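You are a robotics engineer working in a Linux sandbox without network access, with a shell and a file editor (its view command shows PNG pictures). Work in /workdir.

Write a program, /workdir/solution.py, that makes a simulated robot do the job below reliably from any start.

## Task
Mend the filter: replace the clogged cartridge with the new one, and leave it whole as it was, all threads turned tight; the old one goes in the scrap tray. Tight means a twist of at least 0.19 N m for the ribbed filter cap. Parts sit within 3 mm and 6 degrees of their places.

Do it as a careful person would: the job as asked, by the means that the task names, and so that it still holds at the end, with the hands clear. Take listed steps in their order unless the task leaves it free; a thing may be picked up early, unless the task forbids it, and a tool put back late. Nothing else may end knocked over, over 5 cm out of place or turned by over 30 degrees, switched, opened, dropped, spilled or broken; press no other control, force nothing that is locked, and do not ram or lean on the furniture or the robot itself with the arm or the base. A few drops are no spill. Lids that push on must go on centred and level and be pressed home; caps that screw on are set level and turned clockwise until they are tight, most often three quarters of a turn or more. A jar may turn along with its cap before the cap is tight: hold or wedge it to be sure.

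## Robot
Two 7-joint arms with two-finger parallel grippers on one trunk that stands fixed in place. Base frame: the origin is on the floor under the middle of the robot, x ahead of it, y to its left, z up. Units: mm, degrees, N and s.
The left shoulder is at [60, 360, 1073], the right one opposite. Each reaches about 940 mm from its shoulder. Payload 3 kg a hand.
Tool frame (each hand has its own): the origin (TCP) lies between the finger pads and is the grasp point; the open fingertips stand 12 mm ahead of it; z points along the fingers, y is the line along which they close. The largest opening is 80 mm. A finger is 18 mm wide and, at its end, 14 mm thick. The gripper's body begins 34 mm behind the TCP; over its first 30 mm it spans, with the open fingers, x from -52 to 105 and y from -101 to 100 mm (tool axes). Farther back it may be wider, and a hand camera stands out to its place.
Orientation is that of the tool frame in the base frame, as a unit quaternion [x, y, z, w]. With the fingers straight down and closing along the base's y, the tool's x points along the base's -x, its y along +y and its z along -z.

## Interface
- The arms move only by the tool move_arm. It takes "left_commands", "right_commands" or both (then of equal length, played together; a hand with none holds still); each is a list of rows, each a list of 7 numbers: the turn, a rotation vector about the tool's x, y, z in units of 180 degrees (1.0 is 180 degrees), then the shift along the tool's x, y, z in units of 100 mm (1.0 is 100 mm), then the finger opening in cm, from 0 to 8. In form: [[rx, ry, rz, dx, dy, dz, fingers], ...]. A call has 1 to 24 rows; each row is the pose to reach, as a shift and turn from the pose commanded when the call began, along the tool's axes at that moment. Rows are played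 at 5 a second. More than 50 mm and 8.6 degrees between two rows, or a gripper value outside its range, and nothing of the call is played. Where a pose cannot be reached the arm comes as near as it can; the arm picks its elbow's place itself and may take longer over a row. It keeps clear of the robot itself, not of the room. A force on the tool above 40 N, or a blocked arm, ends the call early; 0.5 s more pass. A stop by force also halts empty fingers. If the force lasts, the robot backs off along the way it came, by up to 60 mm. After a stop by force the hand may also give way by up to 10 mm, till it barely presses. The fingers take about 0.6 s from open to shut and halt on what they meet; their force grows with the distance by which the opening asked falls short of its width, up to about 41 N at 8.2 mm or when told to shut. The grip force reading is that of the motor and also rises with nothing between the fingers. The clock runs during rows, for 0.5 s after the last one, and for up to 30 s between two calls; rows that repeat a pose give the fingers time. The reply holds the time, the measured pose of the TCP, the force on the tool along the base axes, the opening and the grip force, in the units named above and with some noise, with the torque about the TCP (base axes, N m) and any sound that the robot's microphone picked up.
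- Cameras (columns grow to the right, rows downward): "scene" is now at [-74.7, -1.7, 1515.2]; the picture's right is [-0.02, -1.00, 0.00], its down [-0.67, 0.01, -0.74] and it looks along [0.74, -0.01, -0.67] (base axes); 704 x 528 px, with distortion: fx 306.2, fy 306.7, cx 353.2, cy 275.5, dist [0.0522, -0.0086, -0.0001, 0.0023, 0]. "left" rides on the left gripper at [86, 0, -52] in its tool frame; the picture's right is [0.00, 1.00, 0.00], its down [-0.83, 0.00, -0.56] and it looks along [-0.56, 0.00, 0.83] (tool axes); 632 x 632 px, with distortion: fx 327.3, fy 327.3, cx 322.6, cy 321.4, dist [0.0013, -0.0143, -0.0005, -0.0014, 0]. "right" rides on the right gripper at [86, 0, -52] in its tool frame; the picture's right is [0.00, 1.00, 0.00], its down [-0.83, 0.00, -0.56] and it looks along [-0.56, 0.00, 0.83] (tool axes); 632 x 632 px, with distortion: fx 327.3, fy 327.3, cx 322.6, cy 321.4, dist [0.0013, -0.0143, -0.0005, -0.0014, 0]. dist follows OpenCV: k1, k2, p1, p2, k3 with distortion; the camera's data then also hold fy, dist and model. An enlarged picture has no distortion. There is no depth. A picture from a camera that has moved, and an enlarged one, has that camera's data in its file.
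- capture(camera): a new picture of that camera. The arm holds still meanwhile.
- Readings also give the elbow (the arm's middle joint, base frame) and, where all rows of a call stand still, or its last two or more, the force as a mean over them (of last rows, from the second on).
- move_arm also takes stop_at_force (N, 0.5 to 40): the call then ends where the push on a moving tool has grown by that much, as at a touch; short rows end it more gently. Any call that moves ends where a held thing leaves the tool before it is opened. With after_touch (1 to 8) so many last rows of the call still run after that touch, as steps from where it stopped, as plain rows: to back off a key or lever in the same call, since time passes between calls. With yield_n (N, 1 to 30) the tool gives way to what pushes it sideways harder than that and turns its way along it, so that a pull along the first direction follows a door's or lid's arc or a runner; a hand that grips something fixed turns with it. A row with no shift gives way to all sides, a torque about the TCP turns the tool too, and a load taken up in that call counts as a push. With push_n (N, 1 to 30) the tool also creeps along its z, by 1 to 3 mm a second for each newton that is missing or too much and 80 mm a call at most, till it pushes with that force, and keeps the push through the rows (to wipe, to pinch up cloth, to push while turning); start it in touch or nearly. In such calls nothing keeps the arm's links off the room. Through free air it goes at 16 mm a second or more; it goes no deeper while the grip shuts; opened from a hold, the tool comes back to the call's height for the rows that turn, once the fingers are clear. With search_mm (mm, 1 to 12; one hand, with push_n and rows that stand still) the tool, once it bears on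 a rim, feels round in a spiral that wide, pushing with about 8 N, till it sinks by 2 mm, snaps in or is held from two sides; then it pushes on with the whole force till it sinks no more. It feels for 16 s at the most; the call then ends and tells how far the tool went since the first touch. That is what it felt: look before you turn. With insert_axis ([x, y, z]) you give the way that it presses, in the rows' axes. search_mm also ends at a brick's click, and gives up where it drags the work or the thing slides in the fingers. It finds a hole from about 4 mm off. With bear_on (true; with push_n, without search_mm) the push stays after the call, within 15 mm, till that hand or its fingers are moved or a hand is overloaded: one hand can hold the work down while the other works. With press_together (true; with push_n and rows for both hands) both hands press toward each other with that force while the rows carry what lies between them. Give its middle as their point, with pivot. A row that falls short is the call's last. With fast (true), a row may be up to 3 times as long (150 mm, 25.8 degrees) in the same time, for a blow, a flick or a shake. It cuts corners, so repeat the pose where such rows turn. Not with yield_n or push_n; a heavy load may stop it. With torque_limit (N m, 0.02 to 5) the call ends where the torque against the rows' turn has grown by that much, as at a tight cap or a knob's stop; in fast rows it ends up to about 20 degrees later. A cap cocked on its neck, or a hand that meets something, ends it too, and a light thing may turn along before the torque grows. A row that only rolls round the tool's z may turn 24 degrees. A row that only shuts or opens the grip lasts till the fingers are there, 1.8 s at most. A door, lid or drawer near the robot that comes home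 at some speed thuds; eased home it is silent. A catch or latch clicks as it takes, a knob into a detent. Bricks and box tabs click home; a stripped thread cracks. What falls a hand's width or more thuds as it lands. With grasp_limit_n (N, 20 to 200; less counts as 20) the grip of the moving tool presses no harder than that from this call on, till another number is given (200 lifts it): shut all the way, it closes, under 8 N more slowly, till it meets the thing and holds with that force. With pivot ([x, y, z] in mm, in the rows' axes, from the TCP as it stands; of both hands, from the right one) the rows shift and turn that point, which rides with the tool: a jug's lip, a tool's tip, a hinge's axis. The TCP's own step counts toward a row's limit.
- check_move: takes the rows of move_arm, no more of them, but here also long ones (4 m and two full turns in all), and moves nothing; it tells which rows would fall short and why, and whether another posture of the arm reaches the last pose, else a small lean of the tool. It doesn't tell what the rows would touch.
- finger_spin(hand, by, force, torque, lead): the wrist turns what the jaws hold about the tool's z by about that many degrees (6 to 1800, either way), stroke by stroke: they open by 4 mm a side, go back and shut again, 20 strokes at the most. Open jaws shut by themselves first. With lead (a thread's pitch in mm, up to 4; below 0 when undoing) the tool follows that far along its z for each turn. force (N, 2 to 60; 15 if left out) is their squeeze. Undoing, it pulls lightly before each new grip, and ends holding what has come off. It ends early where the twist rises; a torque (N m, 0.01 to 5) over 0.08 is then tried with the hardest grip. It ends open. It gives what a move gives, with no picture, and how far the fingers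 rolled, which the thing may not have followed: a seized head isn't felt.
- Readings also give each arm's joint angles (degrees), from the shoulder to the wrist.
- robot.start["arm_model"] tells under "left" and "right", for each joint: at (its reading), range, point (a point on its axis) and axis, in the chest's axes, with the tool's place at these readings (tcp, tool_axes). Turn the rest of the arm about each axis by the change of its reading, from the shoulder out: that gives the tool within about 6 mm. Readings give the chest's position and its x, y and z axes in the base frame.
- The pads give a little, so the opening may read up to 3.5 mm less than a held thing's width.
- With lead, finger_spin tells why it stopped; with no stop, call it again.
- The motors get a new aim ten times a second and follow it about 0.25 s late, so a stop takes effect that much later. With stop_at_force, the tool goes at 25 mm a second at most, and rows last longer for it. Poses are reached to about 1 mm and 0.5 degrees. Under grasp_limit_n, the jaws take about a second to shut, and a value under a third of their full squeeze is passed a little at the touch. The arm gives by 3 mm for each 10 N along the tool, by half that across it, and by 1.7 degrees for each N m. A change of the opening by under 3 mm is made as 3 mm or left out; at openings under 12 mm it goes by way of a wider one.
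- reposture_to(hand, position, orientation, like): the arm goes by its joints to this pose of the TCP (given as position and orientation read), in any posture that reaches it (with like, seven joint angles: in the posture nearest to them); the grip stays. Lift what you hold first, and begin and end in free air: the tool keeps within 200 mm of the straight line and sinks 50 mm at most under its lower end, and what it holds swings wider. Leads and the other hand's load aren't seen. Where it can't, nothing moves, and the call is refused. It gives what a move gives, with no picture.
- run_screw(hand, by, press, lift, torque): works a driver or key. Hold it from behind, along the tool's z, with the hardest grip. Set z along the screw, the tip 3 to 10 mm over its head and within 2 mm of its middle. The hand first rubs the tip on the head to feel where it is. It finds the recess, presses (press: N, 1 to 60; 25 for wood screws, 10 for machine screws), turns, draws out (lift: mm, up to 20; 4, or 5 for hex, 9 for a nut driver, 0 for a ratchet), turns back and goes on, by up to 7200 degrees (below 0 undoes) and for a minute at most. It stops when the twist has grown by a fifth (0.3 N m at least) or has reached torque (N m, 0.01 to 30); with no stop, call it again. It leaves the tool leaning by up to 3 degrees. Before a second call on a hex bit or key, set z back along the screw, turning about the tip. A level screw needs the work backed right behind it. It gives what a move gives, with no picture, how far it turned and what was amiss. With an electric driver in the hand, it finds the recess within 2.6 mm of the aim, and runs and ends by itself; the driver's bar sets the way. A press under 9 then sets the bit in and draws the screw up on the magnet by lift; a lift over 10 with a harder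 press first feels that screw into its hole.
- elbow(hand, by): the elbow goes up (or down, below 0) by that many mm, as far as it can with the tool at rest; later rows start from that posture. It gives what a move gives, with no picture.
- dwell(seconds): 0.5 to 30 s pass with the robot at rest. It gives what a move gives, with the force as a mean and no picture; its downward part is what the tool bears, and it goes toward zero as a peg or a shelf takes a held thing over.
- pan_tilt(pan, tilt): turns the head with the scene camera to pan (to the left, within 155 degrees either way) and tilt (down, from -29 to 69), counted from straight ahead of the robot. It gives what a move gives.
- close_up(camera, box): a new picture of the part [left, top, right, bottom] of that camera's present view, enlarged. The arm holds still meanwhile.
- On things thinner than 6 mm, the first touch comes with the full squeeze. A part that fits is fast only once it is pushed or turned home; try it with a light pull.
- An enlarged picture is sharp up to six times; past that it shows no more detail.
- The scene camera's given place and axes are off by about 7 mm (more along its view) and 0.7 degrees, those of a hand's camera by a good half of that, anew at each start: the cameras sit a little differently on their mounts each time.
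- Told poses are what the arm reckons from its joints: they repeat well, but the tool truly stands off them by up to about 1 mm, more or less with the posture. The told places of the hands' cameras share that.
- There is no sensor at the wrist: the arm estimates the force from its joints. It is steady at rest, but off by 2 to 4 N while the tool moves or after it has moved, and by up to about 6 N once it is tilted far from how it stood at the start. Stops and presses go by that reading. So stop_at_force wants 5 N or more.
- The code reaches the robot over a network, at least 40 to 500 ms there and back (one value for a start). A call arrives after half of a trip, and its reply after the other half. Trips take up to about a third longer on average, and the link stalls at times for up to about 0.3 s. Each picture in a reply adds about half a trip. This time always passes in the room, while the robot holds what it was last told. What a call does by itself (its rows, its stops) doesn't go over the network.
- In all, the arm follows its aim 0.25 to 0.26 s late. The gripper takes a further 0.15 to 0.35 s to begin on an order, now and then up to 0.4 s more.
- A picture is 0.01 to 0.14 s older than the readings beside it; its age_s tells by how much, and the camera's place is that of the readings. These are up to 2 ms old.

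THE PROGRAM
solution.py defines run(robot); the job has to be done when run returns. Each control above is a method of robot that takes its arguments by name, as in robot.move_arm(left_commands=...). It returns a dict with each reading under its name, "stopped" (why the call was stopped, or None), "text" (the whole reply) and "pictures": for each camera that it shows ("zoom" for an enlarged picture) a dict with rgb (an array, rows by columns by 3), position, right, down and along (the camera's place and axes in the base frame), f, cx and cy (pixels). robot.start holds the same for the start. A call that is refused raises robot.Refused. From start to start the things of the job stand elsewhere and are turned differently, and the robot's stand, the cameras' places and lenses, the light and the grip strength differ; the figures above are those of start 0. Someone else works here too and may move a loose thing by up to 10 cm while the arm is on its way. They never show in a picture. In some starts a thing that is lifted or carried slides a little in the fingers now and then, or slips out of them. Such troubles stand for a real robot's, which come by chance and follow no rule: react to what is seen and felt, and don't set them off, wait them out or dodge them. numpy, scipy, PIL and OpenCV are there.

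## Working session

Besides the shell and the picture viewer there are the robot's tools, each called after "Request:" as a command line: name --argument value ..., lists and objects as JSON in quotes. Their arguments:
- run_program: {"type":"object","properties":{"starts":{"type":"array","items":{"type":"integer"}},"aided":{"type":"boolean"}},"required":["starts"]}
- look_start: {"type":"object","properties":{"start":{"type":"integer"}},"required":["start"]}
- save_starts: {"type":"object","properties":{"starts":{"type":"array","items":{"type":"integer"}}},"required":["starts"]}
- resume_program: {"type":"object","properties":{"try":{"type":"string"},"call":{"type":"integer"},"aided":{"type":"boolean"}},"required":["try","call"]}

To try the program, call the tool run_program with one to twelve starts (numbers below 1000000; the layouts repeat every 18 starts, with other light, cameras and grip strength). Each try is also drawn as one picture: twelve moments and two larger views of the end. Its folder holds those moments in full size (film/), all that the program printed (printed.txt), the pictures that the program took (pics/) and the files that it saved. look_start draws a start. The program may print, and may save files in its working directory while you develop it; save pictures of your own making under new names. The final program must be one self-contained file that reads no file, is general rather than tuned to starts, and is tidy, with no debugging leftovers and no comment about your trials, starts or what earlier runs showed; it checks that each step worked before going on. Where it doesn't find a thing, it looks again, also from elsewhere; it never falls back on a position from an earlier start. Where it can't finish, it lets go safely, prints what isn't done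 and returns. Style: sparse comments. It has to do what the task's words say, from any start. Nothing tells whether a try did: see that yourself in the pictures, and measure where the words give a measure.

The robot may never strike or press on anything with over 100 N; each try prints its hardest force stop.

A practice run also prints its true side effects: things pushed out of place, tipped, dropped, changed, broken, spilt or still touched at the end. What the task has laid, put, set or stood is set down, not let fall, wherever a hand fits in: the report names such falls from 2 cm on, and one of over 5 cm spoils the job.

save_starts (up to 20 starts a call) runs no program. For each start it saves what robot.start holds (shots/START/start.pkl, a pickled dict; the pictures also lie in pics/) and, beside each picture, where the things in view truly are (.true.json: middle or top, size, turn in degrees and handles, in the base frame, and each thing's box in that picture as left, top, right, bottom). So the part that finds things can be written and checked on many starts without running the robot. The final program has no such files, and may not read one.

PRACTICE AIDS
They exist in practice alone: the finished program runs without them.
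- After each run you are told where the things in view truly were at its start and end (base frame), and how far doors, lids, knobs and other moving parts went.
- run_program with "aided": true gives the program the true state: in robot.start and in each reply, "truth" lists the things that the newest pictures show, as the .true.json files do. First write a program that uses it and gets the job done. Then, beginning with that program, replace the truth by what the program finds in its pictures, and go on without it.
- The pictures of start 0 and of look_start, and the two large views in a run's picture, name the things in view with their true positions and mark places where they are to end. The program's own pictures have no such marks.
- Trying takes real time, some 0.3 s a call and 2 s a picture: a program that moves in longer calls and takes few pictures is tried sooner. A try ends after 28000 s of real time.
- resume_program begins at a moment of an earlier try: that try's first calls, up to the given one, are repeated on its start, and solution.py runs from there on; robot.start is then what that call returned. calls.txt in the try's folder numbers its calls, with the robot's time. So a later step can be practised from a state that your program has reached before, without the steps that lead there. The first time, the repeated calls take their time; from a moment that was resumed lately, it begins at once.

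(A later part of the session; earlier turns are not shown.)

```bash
            raise Trouble("the tray is nowhere to be seen")

    def scrap_old(self):
        old, tray = self.locate(OLD), self.bench.tray
        heading = math.degrees(math.atan2(tray.axes[1, 0], tray.axes[0, 0]))
        goals = [resting(old.shape, tray.origin, self.bench.level + TRAY_FLOOR, lean, heading + turned)
                 for lean, turned in ((0, 0), (90, 0), (90, 180))]
        plan = self.fetch(old, goals[1:] if old.lean > 45 else goals[:1])
        old = self.set_down(plan.arm, plan.goal, plan.goal_axes)
        try:
            self.still_there(plan.arm.look(), old, self.bench.others(old), 6)
        except Trouble:
            self.find(OLD)

    def insert_new(self):
        goal = self.body.carrying(NEW, SEATS[NEW])
        plan = self.fetch(self.locate(NEW), [goal])
        self.seat(plan.arm, goal, plan.goal_axes, self.body, 94)

    def insert_stopper(self):
        bench = self.bench
        stopper = bench.parts[STOPPER] if self.inside(STOPPER) else None
        if not stopper and OLD in bench.parts and STOPPER in bench.whole(bench.parts[OLD]).shape.members:
            old, views = self.find(OLD)
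            bench.parts.pop(STOPPER, None)
            stopper = self.seated(views, old.carrying(STOPPER, SEATS[STOPPER] - SEATS[OLD]), 10)
        new = bench.parts[NEW]
        goal = new.carrying(STOPPER, SEATS[STOPPER] - SEATS[NEW])
        plan = self.fetch(stopper or self.find(STOPPER)[0], [goal])
        self.seat(plan.arm, goal, plan.goal_axes, new, 16)

    def put_cap_on(self):
        goal = self.body.carrying(CAP, SEATS[CAP] + THREAD)
        plan = self.fetch(self.locate(CAP), [goal])
        self.seat(plan.arm, goal, plan.goal_axes, self.bench.whole(self.body), 64)

    def tighten(self):
        arm, grip = self.straddle_cap()
        free = []
        for count in range(12):
            self.regrip(arm, grip, WRIST_LOW, 25)
            if count == 0:
                arm.rise(-1)
            for _ in range(1 if self.gap(CAP) > LEAD + 1 else 3):
                far = self.gap(CAP) > LEAD + 1
                free.append(arm.twist)
                stopped = self.stroke(arm, STROKE if far else STROKE / 3, 15 if far else 3, torque_limit=FIRM_TWIST)
                log("stroke", None, [self.gap(CAP), arm.joints[6], free[-1], arm.twist, bool(stopped)])
                for _ in range(12 if stopped else 0):
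                    arm.roll(2)
                    twist = arm.twist - np.median(free)
                    log("twist", None, twist)
                    if twist > FIRM_TWIST:
                        arm.jaws(opening_for(grip))
                        arm.rise(50)
                        self.tight = True
                        return
                if far or stopped:
                    break
        raise Trouble("the cap does not get tight")

    def check(self):
        self.find_tray()
        self.find(OLD)
        self.checked = True

    def undone(self):
        """The steps still to do, in their order, with the arm that looks at the filter before each."""
        if not self.surveyed:
            return [(self.survey, None)]
        filled = self.home(NEW) and self.home(STOPPER)
        cocked = self.tight and not self.home(CAP)
        return [(step, arm) for step, arm, needed in (
            (self.take_cap_off, self.right, self.inside(CAP) and (cocked or not filled)),
            (self.scrap_old, self.left, not self.scrapped()),
            (self.insert_new, self.right, not self.home(NEW)),
            (self.insert_stopper, self.left, not self.home(STOPPER)),
            (self.put_cap_on, self.right, not self.home(CAP, THREAD + 1)),
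            (self.tighten, self.right, not self.tight),
            (self.check, self.right, not self.checked)) if needed]

    def work(self):
        tries = Counter()
        while self.undone():
            step, arm = self.undone()[0]
            tries[step] += 1
            if tries[step] > TRIES:
                break
            try:
                if step == self.scrap_old:
                    self.find_tray()
                if arm:
                    self.inspect(arm)
                if step == self.undone()[0][0]:
                    print("==", step.__name__)
                    step()
            except Trouble as trouble:
                print(f"Trouble: {trouble}.")
                self.let_go()


def run(robot):
    job = Job(robot)
    job.work()
    for arm in job.arms:
        job.rest(arm)
    print("undone:", [step.__name__ for step, _ in job.undone()])
E
sed -i 's/from collections import namedtuple/from collections import Counter, namedtuple/' dev/a_head.py
python3 - <<'E'
p='/workdir/dev/z_dev.py'; s=open(p).read()
s=s.replace("TRUE_NAMES = {NEW: 'cartridge', OLD: 'clogged cartridge', CAP: 'ribbed filter cap', STOPPER: 'cartridge stopper', BODY: 'washer filter body', CLOSED: 'washer filter body'}","TRUE_NAMES = {NEW: 'cartridge', OLD: 'clogged cartridge', CAP: 'ribbed filter cap', STOPPER: 'cartridge stopper', BODY: 'washer filter body'}")
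a=s.index("def log("); b=s.index("_run = run")
s=s[:a]+'''def log(tag, part, values=None, *views):
    s = '%3d %4.0fs %-7s' % (DEV['n'], DEV['clock'], tag)
    if part is not None:
        kind = next(iter(part.shape.members)); m = part.point(kind.height / 2)
        s += ' %s%s %s %.0f*' % (kind.name[:7], '+' * (len(part.shape.members) - 1), m.round(0), part.lean)
        n, t = DEV['truth'].get(TRUE_NAMES[kind], (0, None))
        if t:
            s += ' err %s %s*%s' % ((m - t['centre']).round(1), t['tilt'], '' if n == DEV['n'] else ' (@%d)' % n)
        for v in views:
            DEV['views'].append((tag, v.n, v.camera.name, v.camera.error.copy(), v.jaws, [(k.name, h) for k, h in part.shape.members.items()], part.foot, part.axis))
    OUT.append(s + ' ' + ('' if values is None else str(np.array(values, float).round(2))))
OUT = []
_print = print
def print(*a):
    s = ' '.join(map(str, a)); OUT.append(s)
    if not s.startswith(('      stop: stopped in row', '==')) or 'as much as was asked' not in s and 'torque grew' not in s and not s.startswith('=='):
        _print('[%d %.0fs]' % (DEV['n'], DEV['clock']), s[:260] if 'Traceback' not in s else s[-900:])
'''+s[b:]
s=s.replace("    pickle.dump(","    open('log.txt', 'w').write('\\n'.join(OUT) + '\\n')\n    pickle.dump(")
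s=s.replace("r['stopped'][:110]","r['stopped'][:200]")
open(p,'w').write(s)
E
grep -n "wrist \* 1.0" dev/g_job.py; sed -i 's/arm.roll(wrist \* 1.0 - arm.joints\[6\] \* arm.wrist_sense, rate=22)/arm.roll(wrist * arm.wrist_sense - arm.joints[6] * arm.wrist_sense, rate=22)/' dev/g_job.py; dev/build.sh dev; python3 -m pyflakes solution.py 2>&1 | head
```

```text
118:        arm.roll(wrist * 1.0 - arm.joints[6] * arm.wrist_sense, rate=22)
1364 ../solution.py
python3.13: No module named pyflakes
```

```bash
cd /workdir && ls dev runs && cat dev/build.sh && cat dev/a_head.py dev/b_shapes.py dev/c_vision.py
```

```text
dev:
a_head.py
b_shapes.py
build.sh
c_vision.py
calls.py
colstat.py
d_arm.py
e_world.py
f_hands.py
g_job.py
kin.py
mont.py
t1.py
t2.py
t3.py
t4.py
tv.py
x1.py
x2.py
xlib.py
z_dev.py

runs:
002_start1
003_start1
004_start1
005_start1
006_start1
007_start1
008_start1
010_start13
011_start13
012_start13
013_start13
014_start1
014_start2
014_start3
014_start4
#!/bin/sh
# build.sh [dev|final]
cd /workdir/dev
if [ "$1" = final ]; then
  cat a_head.py b_shapes.py c_vision.py d_arm.py e_world.py f_hands.py g_job.py | python3 strip.py > ../solution.py
else
  cat a_head.py b_shapes.py c_vision.py d_arm.py e_world.py f_hands.py g_job.py z_dev.py $2 > ../solution.py
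fi
python3 -m py_compile ../solution.py && wc -l ../solution.py
"""Replaces the clogged cartridge of the washer filter. Units: mm, degrees, N."""
import itertools
import math
from collections import Counter, namedtuple

import cv2
import numpy as np
from scipy.spatial.transform import Rotation

UP = np.array([0.0, 0.0, 1.0])
norm = np.linalg.norm


def unit(v):
    return v / np.maximum(norm(v, axis=-1, keepdims=True), 1e-9)


def turn(vector):
    return Rotation.from_rotvec(vector, degrees=True).as_matrix()


def angle(a, b):
    return math.degrees(math.acos(np.clip(a @ b, -1, 1)))


def frame(axis):
    """Axes with z along the given one and y level."""
    y = unit(np.cross(UP, axis)) if norm(axis[:2]) > 1e-4 else np.array([0.0, 1.0, 0.0])
    return np.column_stack([np.cross(y, axis), y, axis])


def swing(a, b):
    """The shortest rotation vector that takes direction a to b."""
    return unit(np.cross(a, b)) * angle(a, b)


def pointing(yaw, tilt=0.0):
    """Tool axes with the fingers down, leaning by tilt toward the direction yaw."""
    return turn(UP * yaw) @ turn([0, -tilt, 0]) @ np.diag([-1.0, 1.0, -1.0])


def ramp(x, low, high):
    return np.clip((x - low) / (high - low), 0, 1)


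class Trouble(Exception):
    """A step did not work out and has to be tried afresh."""


# ---------------------------------------------------------------- shapes

class Shape:
    """A round solid made of pieces: (colour, outline as (radius, height) pairs).
    leans: the angles from upright at which it can rest on a table."""

    def __init__(self, name, leans, *pieces):
        self.name, self.leans = name, leans
        self.members = {self: 0.0}
        self.pieces = [(colour, np.array(line, float)) for colour, line in pieces]
        self.corners = np.vstack([line for _, line in self.pieces])
        self.radius, self.height = self.corners.max(0)
        self.section = np.zeros((int(self.height * 4) + 24, int(self.radius * 4) + 24), np.uint8)
        for _, line in self.pieces:
            cv2.fillPoly(self.section, [np.int32(np.round(line * 4) + [0, 12])], 1)
        self.section = cv2.erode(self.section, np.ones((5, 5), np.uint8)) > 0

    def under(self, other, height):
        """This shape and another that stands on it at that height, taken as one."""
        both = Shape(self.name, (0,), *self.pieces, *[(c, line + [0, height]) for c, line in other.pieces])
        both.members = {**self.members, other: height}
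        return both


class Part(namedtuple("Part", "shape foot axis")):
    """A shape somewhere in the room."""

    def point(self, height):
        return self.foot + height * self.axis

    @property
    def middle(self):
        return self.point(self.shape.height / 2)

    @property
    def top(self):
        return self.point(self.shape.height)

    @property
    def lean(self):
        return angle(self.axis, UP)

    def shifted(self, shift):
        return self._replace(foot=self.foot + shift)

    def flipped(self):
        return Part(self.shape, self.top, -self.axis)

    def carrying(self, shape, height):
        return Part(shape, self.point(height), self.axis)

    def surface(self):
        """A few points all over the outside."""
        a = np.arange(0, 6.2, np.pi / 6)
        ring = np.column_stack([np.cos(a), np.sin(a)]) @ frame(self.axis).T[:2] * self.shape.radius
        return np.vstack([self.point(h) + ring for h in np.linspace(0, self.shape.height, 4)])

    def contains(self, points):
        d = points - self.foot
        h = d @ self.axis
        r = np.sqrt(np.maximum(np.einsum("...i,...i", d, d) - h * h, 0))
        rows, columns = self.shape.section.shape
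        return self.shape.section[np.clip(h * 4 + 12.5, 0, rows - 1).astype(int),
                                  np.minimum(r * 4 + 0.5, columns - 1).astype(int)]

    def edges(self, eye, spacing):
        """Points on the rims and flanks as seen from eye, with their tangents and colours."""
        axes = frame(self.axis)
        e = (eye - self.foot) @ axes
        bearing, distance = math.atan2(e[1], e[0]), max(math.hypot(e[0], e[1]), 1e-6)
        points, tangents, colours = [], [], []
        for colour, line in self.shape.pieces:
            if colour is None:
                continue
            before = sum(map(len, points))
            for r, h in line[line[:, 0] > 0]:
                a = bearing + np.linspace(0, 2 * np.pi, int(6.3 * r / spacing) + 6, endpoint=False)
                points.append(np.column_stack([r * np.cos(a), r * np.sin(a), np.full_like(a, h)]))
                tangents.append(np.column_stack([-np.sin(a), np.cos(a), 0 * a]))
            for (r0, h0), (r1, h1) in zip(line, line[1:]):
                if h1 - h0 < 3:
                    continue
                cosine = (r0 + (r1 - r0) / (h1 - h0) * (e[2] - h0)) / distance
                for side in (-1, 1) if abs(cosine) < 1 else ():
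                    a = bearing + side * math.acos(cosine)
                    p, q = (np.array([r * math.cos(a), r * math.sin(a), h]) for r, h in ((r0, h0), (r1, h1)))
                    t = np.linspace(0, 1, int((h1 - h0) / spacing) + 3)[1:-1, None]
                    points.append(p + t * (q - p))
                    tangents.append(0 * t + unit(q - p))
            colours += [colour] * (sum(map(len, points)) - before)
        return np.vstack(points) @ axes.T + self.foot, np.vstack(tangents) @ axes.T, np.array(colours)


BLUE, WHITE, BROWN, BLACK, RED, GREEN = range(6)
CARTRIDGE_OUTLINE = [(6.5, 0), (16.8, 0.5), (16.8, 107.3), (6.5, 108.1)]
NEW = Shape("new cartridge", (0, 90), (WHITE, CARTRIDGE_OUTLINE))
OLD = Shape("old cartridge", (0, 90), (BROWN, CARTRIDGE_OUTLINE))
CAP = Shape("cap", (0, 90, 180),
            (BLUE, [(23, 0), (27.1, 0), (27.1, 60), (23.8, 66), (0, 66), (0, 63), (22.9, 63)]))
STOPPER = Shape("stopper", (37, 120, 180),
                (BLACK, [(0, 0), (5.7, 0), (5.7, 8), (16.3, 8.1), (16.2, 12), (7.9, 12.1), (7.8, 26.7), (0, 27)]))
BODY = Shape("filter", (0,),
             (BLUE, [(0, 10), (28.2, 10), (28.2, 40.5), (0, 41)]),
             (None, [(0, 0), (22, 0), (22, 105), (0, 105)]),
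             (BLUE, [(19.6, 105.2), (26.8, 105.1), (26.9, 108.9), (22.1, 109), (22.1, 124.7), (20.1, 125.1)]))
# Heights of the parts' feet in the whole filter.
SEATS = {OLD: 43.0, NEW: 43.0, STOPPER: 143.0, CAP: 109.0}
THREAD, PITCH = 9.0, 3.0
CLOSED = BODY.under(CAP, SEATS[CAP])


# ---------------------------------------------------------------- vision

Edges = namedtuple("Edges", "points normals colours outer")


def sample(image, pixels):
    flat = np.float32(pixels).reshape(-1, pixels.shape[-2], 2)
    values = cv2.remap(image, flat, None, cv2.INTER_LINEAR, borderMode=cv2.BORDER_REPLICATE)
    return values.reshape(pixels.shape[:-1] + image.shape[2:])


class Camera:
    """What is learnt about a camera: how it sits on its mount, and the table's colour in it."""

    def __init__(self, name):
        self.name = name
        self.error = np.zeros(6)
        self.table_colour = None


class View:
    """A picture with its geometry and colour classes. jaws: pose and opening of its hand."""

    def __init__(self, camera, picture, jaws=None):
        self.camera, self.jaws = camera, jaws
        self.told_eye = np.array(picture["position"], float)
        self.told_axes = np.column_stack([picture[k] for k in ("right", "down", "along")])
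        self.f = np.array([picture["f"], picture.get("fy", picture["f"])])
        self.centre = np.array([picture["cx"], picture["cy"]])
        self.dist = picture.get("dist", np.zeros(5))
        rgb = np.float32(picture["rgb"])
        self.size = np.array(rgb.shape[1::-1])
        self.tone = np.sqrt(rgb + 4) * 16
        self.blurred = {}
        smooth = cv2.GaussianBlur(rgb, (0, 0), 0.9) + 4
        u, v = (np.log(smooth[..., k] / smooth[..., 1]) for k in (0, 2))
        greenish = (u < -0.12) & (v < -0.1)
        if camera.table_colour is None or greenish.mean() > 0.1:
            camera.table_colour = np.median(smooth[greenish], 0)
        red, green, blue = camera.table_colour
        u, v = u - math.log(red / green) - 0.24, v - math.log(blue / green) - 0.14
        light = smooth.max(2) / green
        is_blue = ramp(v - u, 0.22, 0.38) * ramp(v, 0.05, 0.2)
        grey = ramp(u, -0.18, -0.1) * ramp(u, 0.35, 0.2) * ramp(v, -0.35, -0.2) * (1 - is_blue)
        self.classes = np.float32(np.dstack([
            is_blue,
            grey * ramp(light, 0.4, 0.6),
            ramp(u, 0.12, 0.28) * ramp(v + 0.45 * u, 0.05, -0.1),
            grey * ramp(light, 0.8, 0.6),
            ramp(u, 0.6, 0.8) * ramp(v, -0.55, -0.4),
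            ramp(u, -0.1, -0.16) * ramp(v, 0.05, -0.03)]))

    def pose(self, error=None):
        error = self.camera.error if error is None else error
        return self.told_eye + self.told_axes @ error[:3], self.told_axes @ turn(error[3:])

    @property
    def eye(self):
        return self.pose()[0]

    def project(self, points, error=None):
        eye, axes = self.pose(error)
        c = (points - eye) @ axes
        x, y = (np.clip(c[..., k] / np.maximum(c[..., 2], 1), -1.6, 1.6) for k in (0, 1))
        k1, k2, p1, p2, k3 = self.dist
        r2 = x * x + y * y
        radial = 1 + r2 * (k1 + r2 * (k2 + r2 * k3))
        return np.stack([x * radial + 2 * p1 * x * y + p2 * (r2 + 2 * x * x),
                         y * radial + 2 * p2 * x * y + p1 * (r2 + 2 * y * y)], -1) * self.f + self.centre

    def shows(self, pixels):
        return ((pixels > 2) & (pixels < self.size - 3)).all(-1)

    def scale(self, point):
        """Pixels to the mm at that point."""
        eye, axes = self.pose()
        return self.f[0] / max((point - eye) @ axes[:, 2], 30)

    def soft(self, sigma):
        sigma = round(max(sigma, 0.6), 1)
        if sigma not in self.blurred:
            self.blurred[sigma] = cv2.GaussianBlur(self.tone, (0, 0), sigma)
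        return self.blurred[sigma]

    def in_hand(self, points):
        position, axes, opening = self.jaws
        x, y, z = np.moveaxis((points - position) @ axes, -1, 0)
        y = np.abs(y) - opening / 2
        finger = (abs(x) < 11) & (z < 13) & (y > 0.5) & (y < 17 + 0.8 * np.maximum(-z - 5, 0))
        return finger | ((z < -33) & (abs(x) < 35) & (y < 70))

    def edges(self, part, others=(), spacing=2.5):
        """The part's edges that can be seen here; normals of outer ones point away from it."""
        eye = self.eye
        points, tangents, colours = part.edges(eye, spacing)
        rays = unit(eye - points)
        steps = np.arange(1.0, 125, 1.5)[:, None]
        ahead = points[:, None] + steps * rays[:, None]
        hidden = part.contains(ahead).any(1)
        for other in others:
            hidden |= other.contains(ahead).any(1)
        if self.jaws:
            hidden |= self.in_hand(ahead[:, ::2][:, :25]).any(1)
        points, tangents, colours, rays = (a[~hidden] for a in (points, tangents, colours, rays))
        normals = unit(np.cross(tangents, rays))
        line = np.arange(-110, 110, 2.0)[:, None] * rays[:, None]
        plus, minus = (part.contains((points + s * normals)[:, None] + line).any(1) for s in (2, -2))
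        normals[plus] *= -1
        return Edges(points, normals, colours, plus != minus)

    def across(self, edges):
        at = self.project(edges.points)
        return at, unit(self.project(edges.points + 0.1 * edges.normals) - at)

    def match(self, edges, shifts, reach):
        """For each shift of the part, how well its outline parts its colour from another."""
        edges = Edges(*(a[edges.outer] for a in edges))
        if len(edges.points) < 8:
            return np.zeros(len(shifts))
        gap = max(reach * self.scale(edges.points.mean(0)), 1.2)
        step = gap * self.across(edges)[1]
        at = self.project(edges.points + shifts[:, None])
        image = self.soft(gap / 2.5)
        contrast = norm(sample(image, at + step) - sample(image, at - step), axis=-1)
        inside, outside = (self.classes[p[..., 1], p[..., 0], edges.colours] for p in
                           (np.clip(at + s * step + 0.5, 0, self.size - 1).astype(int) for s in (-1, 1)))
        seen = self.shows(at)
        merit = inside * np.maximum(contrast / (contrast + 25), 0.8 * (1 - outside)) * seen
        return merit.sum(1) / np.maximum(seen.sum(1), 0.7 * seen.shape[1])

    def trace(self, edges, reach):
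        """The picture's own edges within reach: their pixels, directions and weights."""
        at, normals = self.across(edges)
        if not len(at):
            return at, normals, np.zeros(0)
        width = max(reach * self.scale(edges.points.mean(0)), 1.5)
        offsets = np.linspace(-width, width, 21)
        gap = max(width / 6, 0.7)
        pixels = at[:, None] + offsets[:, None] * normals[:, None]
        along = gap * 1.5 * normals[:, None, ::-1] * [1, -1]
        image = self.soft(gap * 0.8)
        change = sum(sample(image, pixels + k * along + gap * normals[:, None])
                     - sample(image, pixels + k * along - gap * normals[:, None]) for k in (-1, 0, 1))
        strength = norm(change, axis=-1) / 3
        peaks = (strength[:, 1:-1] > strength[:, :-2]) & (strength[:, 1:-1] >= strength[:, 2:])
        best = np.argmax(peaks * strength[:, 1:-1] * np.exp(-(offsets[1:-1] / width) ** 2), 1) + 1
        rows = np.arange(len(at))
        a, b, c = (strength[rows, best + k] for k in (-1, 0, 1))
        found = offsets[best] + np.clip((a - c) / (2 * np.minimum(a - 2 * b + c, -1e-6)), -0.5, 0.5) * width / 10
        weights = peaks.any(1) * self.shows(at) * ramp(b, 3, 18)
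        return at + found[:, None] * normals, normals, weights


def moved(part, change):
    rotation = turn(frame(part.axis)[:, :2] @ change[3:5])
    axis = rotation @ part.axis
    return Part(part.shape, part.middle + change[:3] - axis * part.shape.height / 2, axis), rotation


def fit(views, part, others=(), give=(10, 10, 10, 5, 5), reaches=(3, 2, 1, 0.7), camera=None):
    """Lays the part on the pictures' edges. give: how far its place (mm) and lean (degrees)
    may be off. With camera, that camera's mounting error is found as well."""
    spread = np.r_[give, (4, 4, 4, 0.5, 0.5, 0.5) if camera else ()]
    first, x = part, np.r_[np.zeros(5), camera.error if camera else ()]
    for reach in reaches:
        traces = []
        for view in views:
            edges = view.edges(part, others)
            local = (edges.points - part.middle) @ moved(first, x)[1]
            traces.append((view, local, view.scale(part.middle), *view.trace(edges, reach)))
        weights = np.concatenate([t[-1] for t in traces])

        def misses(x):
            now, rotation = moved(first, x)
            return np.concatenate([
                ((view.project(local @ rotation.T + now.middle, x[5:] if view.camera is camera else None)
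                  - found) * normals).sum(1) / scale for view, local, scale, found, normals, _ in traces])

        for _ in range(4):
            miss = misses(x)
            slopes = np.column_stack([(misses(x + 0.01 * e) - miss) / 0.01 for e in np.eye(len(x))])
            w = weights / (1 + (miss / (0.35 * reach)) ** 2) / reach ** 2
            x = x - np.linalg.solve(slopes.T * w @ slopes + np.diag(spread ** -2.0),
                                    slopes.T * w @ miss + x / spread ** 2)
        part = moved(first, x)[0]
        if camera:
            camera.error = x[5:]
    return part


def merit(view, part, others=(), reach=1.2):
    return view.match(view.edges(part, others), np.zeros((1, 3)), reach)[0]


def slide(views, part, span, others=(), directions=np.eye(3)[:2]):
    """The part shifted by up to span along the directions to where it matches best."""
    while span > 2.5:
        line = np.linspace(-span, span, 17)
        shifts = np.array(list(itertools.product(line, repeat=len(directions)))) @ directions
        scores = sum(view.match(view.edges(part, others, 4), shifts, max(span / 8, 1.5)) for view in views)
        part = part.shifted(shifts[np.argmax(scores - 1e-4 * norm(shifts, axis=1))])
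        span /= 4
    return part
```

```bash
cd /workdir && cat dev/d_arm.py dev/e_world.py
```

```text
# ---------------------------------------------------------------- arms

def pose_for(grip, part, axes):
    """The tool pose, close to those axes, that has the part where grip has it in the tool's axes."""
    axes = turn(swing(axes @ grip.axis, part.axis)) @ axes
    return part.foot - axes @ grip.foot, axes


class Arm:
    def __init__(self, robot, side):
        self.robot, self.side = robot, side
        self.model = {k: np.array(v, float) for k, v in robot.start["arm_model"][side].items()}
        self.chest = np.array(robot.start["chest position"], float)
        self.shoulder = self.chest + self.model["point"][0]
        self.wrist_sense = np.sign(self.model["axis"][6] @ self.model["tool_axes"][2])
        self.camera = Camera(side)
        self.opening = 80.0
        self.held = self.held_width = None
        self.read(robot.start)
        self.aim = self.position, self.axes

    def read(self, reply):
        self.position, self.joints, self.torque, self.width, quaternion = (
            np.array(reply[f"{self.side}_{k}"], float)
            for k in ("position", "joint angles", "ft_torque", "grip_width", "orientation"))
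        self.axes = Rotation.from_quat(quaternion).as_matrix()
        return reply

    def bearing(self, point):
        x, y = (point - self.shoulder)[:2]
        return math.degrees(math.atan2(y, x))

    def solve(self, position, axes):
        """Joint angles for a tool pose, or None where it is not comfortably within reach."""
        m = self.model
        if norm(position - 207 * axes[:, 2] - self.shoulder) > 800:
            return None
        q = m["at"].copy()
        for _ in range(40):
            rotation, shift, columns = np.eye(3), self.chest, []
            for axis, point, step in zip(m["axis"], m["point"], turn(unit(m["axis"]) * (q - m["at"])[:, None])):
                columns.append((rotation @ axis, rotation @ point + shift))
                rotation, shift = rotation @ step, shift + rotation @ (point - step @ point)
            tool = rotation @ m["tcp"] + shift
            twist = Rotation.from_matrix(axes @ m["tool_axes"] @ rotation.T).as_rotvec()
            miss = np.r_[position - tool, 250 * twist]
            if norm(miss) < 0.5:
                break
            spins, points = np.array(columns).transpose(1, 0, 2)
            jacobian = np.hstack([np.cross(spins, tool - points), 250 * spins]).T * [1, 1, 0.3, 1, 1, 1, 1]
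            step = np.degrees(jacobian.T @ np.linalg.solve(jacobian @ jacobian.T + 100 * np.eye(6), miss))
            step *= [1, 1, 0.3, 1, 1, 1, 1]
            q += step * min(1, 25 / abs(step).max())
        low, high = m["range"].T
        q[6] = (q[6] - low[6] + 16) % 360 + low[6] - 16
        margin = np.array([8, 8, 8, 6, 8, 8, 25])
        return q if norm(miss) < 0.5 and q[3] > 40 and ((q > low + margin) & (q < high - margin)).all() else None

    def play(self, steps, **options):
        """steps: (rotation vector, shift) in the tool's axes. Returns why it stopped, if it did."""
        rows = [[*map(float, np.r_[np.divide(w, 180), np.divide(d, 100)]), self.opening / 10] for w, d in steps]
        reply = self.read(self.robot.move_arm(**{self.side + "_commands": rows}, **options))
        (position, axes), (rotation, shift) = self.aim, steps[-1]
        position, axes = position + axes @ shift, axes @ turn(rotation)
        trust = 1 if reply["stopped"] or "out of reach" in reply["text"] else 0.3 if norm(shift) > 10 else 0
        self.aim = (position + trust * (self.position - position),
                    axes @ turn(trust * Rotation.from_matrix(axes.T @ self.axes).as_rotvec(degrees=True)))
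        if self.held and self.width < self.held_width - 6:
            name, self.held = self.held.shape.name, None
            raise Trouble(f"the {name} slipped out of the fingers")
        if "out of reach" in reply["text"]:
            raise Trouble(f"the {self.side} arm fell short")
        return reply["stopped"]

    def jaws(self, opening, **options):
        if opening > 0:
            self.held = None
        self.opening = float(min(opening, 80))
        self.play([(0 * UP, 0 * UP)] * 2, **options)

    def way(self, position, axes):
        """The swing and the roll to those axes; the roll goes the way that the wrist allows."""
        relative = self.aim[1].T @ axes
        lean = swing(UP, relative[:, 2])
        roll = Rotation.from_matrix(turn(-lean) @ relative).as_rotvec(degrees=True)[2]
        goal = self.solve(position, axes) if abs(roll) > 25 else None
        if goal is not None:
            roll += 360 * round(((goal[6] - self.joints[6]) * self.wrist_sense - roll) / 360)
        return lean, roll

    def move(self, position, axes=None, step=30.0, **options):
        axes = self.aim[1] if axes is None else axes
        while True:
            shift = (position - self.aim[0]) @ self.aim[1]
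            lean, roll = self.way(position, axes)
            rows = max(norm(shift) / step, math.hypot(norm(lean), roll) / 6)
            share = min(1.0, 18 / max(rows, 1), 120 / max(abs(roll), 1))
            t = np.linspace(0, 1, math.ceil(rows * share * 1.2) + 1 + (rows < 1))[1:]
            t = share * (t - np.sin(2 * np.pi * t) / 25)
            steps = [(Rotation.from_matrix(turn(lean * k) @ turn(UP * roll * k)).as_rotvec(degrees=True), shift * k)
                     for k in t]
            stopped = self.play(steps + steps[-1:] * 2, **options)
            if stopped and not options:
                raise Trouble(f"the {self.side} arm was stopped")
            if stopped or share == 1:
                return stopped

    def rise(self, distance, step=15.0, **options):
        return self.move(self.aim[0] + UP * distance, step=step, **options)

    def straighten(self):
        """Takes the usual posture for the present pose."""
        joints = self.solve(*self.aim)
        if joints is not None and abs(joints - self.joints).max() > 20:
            self.read(self.robot.reposture_to(hand=self.side, position=self.aim[0].tolist(), like=joints.tolist(),
                                              orientation=Rotation.from_matrix(self.aim[1]).as_quat().tolist()))
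            self.aim = self.position, self.axes

    def roll(self, degrees, advance=0.0, rate=18.0, **options):
        t = np.linspace(0, 1, math.ceil(abs(degrees) / rate) + 1)[1:]
        return self.play([(UP * degrees * k, UP * advance * k) for k in np.r_[t, 1]], **options)

    @property
    def twist(self):
        """The torque with which the tool's clockwise roll is resisted."""
        return -self.torque @ self.axes[:, 2]

    @property
    def load(self):
        return Part(self.held.shape, self.position + self.axes @ self.held.foot, self.axes @ self.held.axis)

    def hold(self, part):
        self.held = Part(part.shape, (part.foot - self.position) @ self.axes, part.axis @ self.axes)

    def look(self):
        picture = self.robot.capture(camera=self.side)["pictures"][self.side]
        return View(self.camera, picture, (self.position, self.axes, self.width))


# ---------------------------------------------------------------- the bench

TRAY, TRAY_FLOOR = np.array([100.0, 75.0, 35.0]), 4.0
CARD = np.array([134.0, 210.0, 265.0])
CELL = 5.0
GRID = np.stack(np.meshgrid(np.arange(250, 1300, CELL), np.arange(-900, 900, CELL), indexing="ij"), -1)
Slab = namedtuple("Slab", "origin axes")


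def resting(shape, place, floor, lean=0.0, heading=0.0):
    """The shape with its middle over that place, lying on the floor at that lean."""
    axis = turn(UP * heading) @ turn([0, lean, 0]) @ UP
    r, h = shape.corners.T
    lowest = (h * axis[2] - r * norm(axis[:2])).min()
    return Part(shape, np.r_[place[:2] - axis[:2] * shape.height / 2, floor - lowest], axis)


def from_cylinder(points, foot, axis, radius, height):
    h = (points - foot) @ axis
    r = norm(points - foot - h[..., None] * axis, axis=-1)
    return from_box(np.stack([r - radius, abs(h - height / 2) - height / 2], -1))


def from_box(beyond):
    return norm(np.maximum(beyond, 0), axis=-1) + np.minimum(beyond.max(-1), 0)


def finger_points(opening):
    return np.array([(x, s * (opening / 2 + y + (0.8 * max(-z - 5, 0) if y else 0)), z) for s in (-1, 1)
                     for x in (-9, 0, 9) for y in (0, 7, 14) for z in (12, 4, -4, -12, -22, -32)])


PALM = np.array([(x, y, z) for x in np.linspace(-52, 105, 12) for z in (-34, -50, -66, -85)
                 for y in np.linspace(-1, 1, 15) * np.interp(x, [35, 105], [101, 26])]
                + [(65 * math.cos(a), 65 * math.sin(a), z) for a in np.arange(0, 6.2, 0.5)
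                   for z in (-120, -160, -200, -240)])


class Bench:
    """Where things were last seen, and the room they leave."""

    def __init__(self):
        self.level = 740.0
        self.top = self.free = self.tray = self.card = None
        self.parts, self.last_seen = {}, {}

    def note(self, part):
        for shape, height in part.shape.members.items():
            self.parts[shape] = self.last_seen[shape] = part.carrying(shape, height)
        return part

    def forget(self, part):
        for shape in part.shape.members:
            self.parts.pop(shape, None)

    def others(self, part):
        return [other for shape, other in self.parts.items() if shape not in part.shape.members]

    def whole(self, part):
        """The part together with all that stands on it."""
        shape = part.shape
        for other in self.others(part):
            if norm((other.top - part.top)[:2]) < 12 and other.top[2] > part.top[2]:
                shape = shape.under(other.shape, (other.foot - part.foot) @ part.axis)
        return part._replace(shape=shape)

    def chart(self, view):
        pixels = view.project(np.dstack([GRID, np.full(GRID.shape[:2], self.level)]))
        green = np.uint8((sample(view.classes[..., GREEN].copy(), pixels) > 0.4) & view.shows(pixels))
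        green = cv2.morphologyEx(cv2.medianBlur(green, 3), cv2.MORPH_OPEN, np.ones((3, 3), np.uint8))
        outline = max(cv2.findContours(green, cv2.RETR_EXTERNAL, cv2.CHAIN_APPROX_SIMPLE)[0], key=cv2.contourArea)
        top = cv2.fillConvexPoly(0 * green, cv2.convexHull(outline), 1)
        self.top, self.free = (cv2.distanceTransform(m, cv2.DIST_L2, 5) * CELL for m in (top, green & top))

    def find_tray(self, view):
        floor = np.dstack([GRID, np.full(GRID.shape[:2], self.level + TRAY[2] * 0.7)])
        pixels = view.project(floor)
        red = (sample(view.classes[..., RED].copy(), pixels) > 0.5) & view.shows(pixels) & (self.top > 0)
        red = cv2.morphologyEx(np.uint8(red), cv2.MORPH_OPEN, np.ones((2, 2), np.uint8))
        if red.sum() * CELL ** 2 < 1.5 * TRAY[0] * TRAY[1]:
            return False
        centre, size, heading = cv2.minAreaRect(np.float32(GRID[red > 0]))
        if abs(np.sort(size)[::-1] / 2 - TRAY[:2] - 4).max() > 16:
            return False
        self.tray = Slab(np.r_[centre, self.level], turn(UP * (heading + 90 * (size[0] < size[1]))))
        return True

    def find_card(self, view):
        t = np.linspace(0, 1, 24)[:, None]
        corners = [CARD * c for c in ([0, -1, 0], [0, 1, 0], [1, 1, 1], [1, -1, 1])]
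        sides = [(corners[0], corners[1], -unit(CARD * [1, 0, 1])),
                 (corners[1], corners[2], [0, 1, 0]), (corners[0], corners[3], [0, -1, 0])]
        points = np.vstack([a + t * (b - a) for a, b, _ in sides])
        normals = np.vstack([0 * t + n for _, _, n in sides])
        places = GRID[::3, ::3][self.top[::3, ::3] > 100]
        places, headings, reach = np.c_[places, np.full(len(places), self.level)], np.arange(-45, 46, 5), 14
        for _ in range(2):
            tried = []
            for heading in headings:
                axes = turn(UP * heading)
                edges = Edges(points @ axes.T + places.mean(0), normals @ axes.T,
                              np.full(len(points), WHITE), np.ones(len(points), bool))
                scores = view.match(edges, places - places.mean(0), reach)
                tried.append((scores.max(), heading, places[scores.argmax()]))
            score, heading, place = max(tried, key=lambda t: t[0])
            places = place + [(x, y, 0) for x in range(-18, 19, 3) for y in range(-18, 19, 3)]
            headings, reach = heading + np.arange(-4, 5), 5
        if score > 0.35:
            self.card = Slab(place, turn(UP * heading))

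    def in_tray(self, point, margin=0.0):
        return bool((abs((point - self.tray.origin) @ self.tray.axes)[:2] < TRAY[:2] - margin).all())

    def clearance(self, points, ignore=()):
        """The least distance of the points from the table and from all that stands on it."""
        gaps = [points[..., 2] - self.level + 4]
        for shape, part in self.parts.items():
            if shape not in ignore:
                gaps.append(from_cylinder(points, part.foot, part.axis, shape.radius, shape.height))
            if shape is BODY:
                gaps.append(from_cylinder(points, part.foot, UP, 62, 38))
                gaps.append(from_cylinder(points, part.foot, UP, 90, 6))
        if self.tray:
            p = (points - self.tray.origin) @ self.tray.axes
            wall = abs(from_box(abs(p[..., :2]) - TRAY[:2] + 2)) - 4
            gaps.append(from_box(np.stack([wall, p[..., 2] - TRAY[2]], -1)))
        if self.card:
            gaps.append(self.from_card(points) - 5)
        return np.min(gaps, axis=0).min(-1)

    def from_card(self, points):
        p = (points - self.card.origin) @ self.card.axes
        face = p @ unit(np.array([-CARD[2], 0, CARD[0]]))
        return from_box(np.stack([face, abs(p[..., 1]) - CARD[1], p[..., 2] - CARD[2]], -1))

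    def free_places(self, near):
        """Places on the bare table, well away from its edge, the nearest first."""
        places, room = GRID[::6, ::6], np.minimum(self.top[::6, ::6] - 30, self.free[::6, ::6] + 15)
        cost = norm(places - near[:2], axis=-1) - 2 * np.minimum(room, 110)
        return places[room > 60][np.argsort(cost[room > 60])]

    def spot(self, view, shape, near=None, leans=None):
        """The best matches, as (merit, part), of the shape resting on the table in this view."""
        places = GRID[self.top > 0]
        if near is not None:
            places = places[norm(places - near[:2], axis=1) < 150]
        others = self.others(Part(shape, None, None))
        tint = view.classes[..., shape.pieces[0][0]].copy()
        hits = []
        for lean in leans or shape.leans:
            span = 1 if lean % 180 == 0 else 180 if shape in (NEW, OLD) else 360
            for heading in np.arange(0, span, 1100 / shape.height):
                part = resting(shape, np.zeros(2), self.level, lean, heading)
                shifts = np.c_[places, np.zeros(len(places))]
                for height in (0.25, 0.8) if shape.height > 120 else (0.3, 0.5, 0.7):
                    pixels = view.project(part.point(height * shape.height) + shifts)
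                    i, j = np.clip(pixels + 0.5, 0, view.size - 1).astype(int).T
                    keep = view.shows(pixels) & ((tint[j, i] > 0.3) | (height == 0.25))
                    shifts = shifts[keep]
                squares = shifts[:, 0] // 80 * 100 + shifts[:, 1] // 80
                for square in np.unique(squares):
                    group = shifts[squares == square]
                    here = part.shifted(group.mean(0))
                    scores = view.match(view.edges(here, spacing=5), group - group.mean(0), 4)
                    hits.append((scores.max(), part.shifted(group[scores.argmax()])))
        found = []
        for score, part in sorted(hits, key=lambda h: -h[0]):
            twins = [p for _, p in found if norm(p.middle - part.middle) < 30]
            if score < 0.3 or len(found) >= 6:
                break
            if len(twins) < 3 and all(abs(p.lean - part.lean) > 15 or angle(p.axis, part.axis) > 50 for p in twins):
                lean = 8 if part.lean % 180 > 1 else 0.1
                part = fit([view], part, others, (8, 8, 2, lean, lean), (5, 3, 2))
                if not self.card or self.from_card(part.middle) > -15:
                    found.append((merit(view, part, others, 1.5), part))
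        return sorted(found, key=lambda f: -f[0])
```

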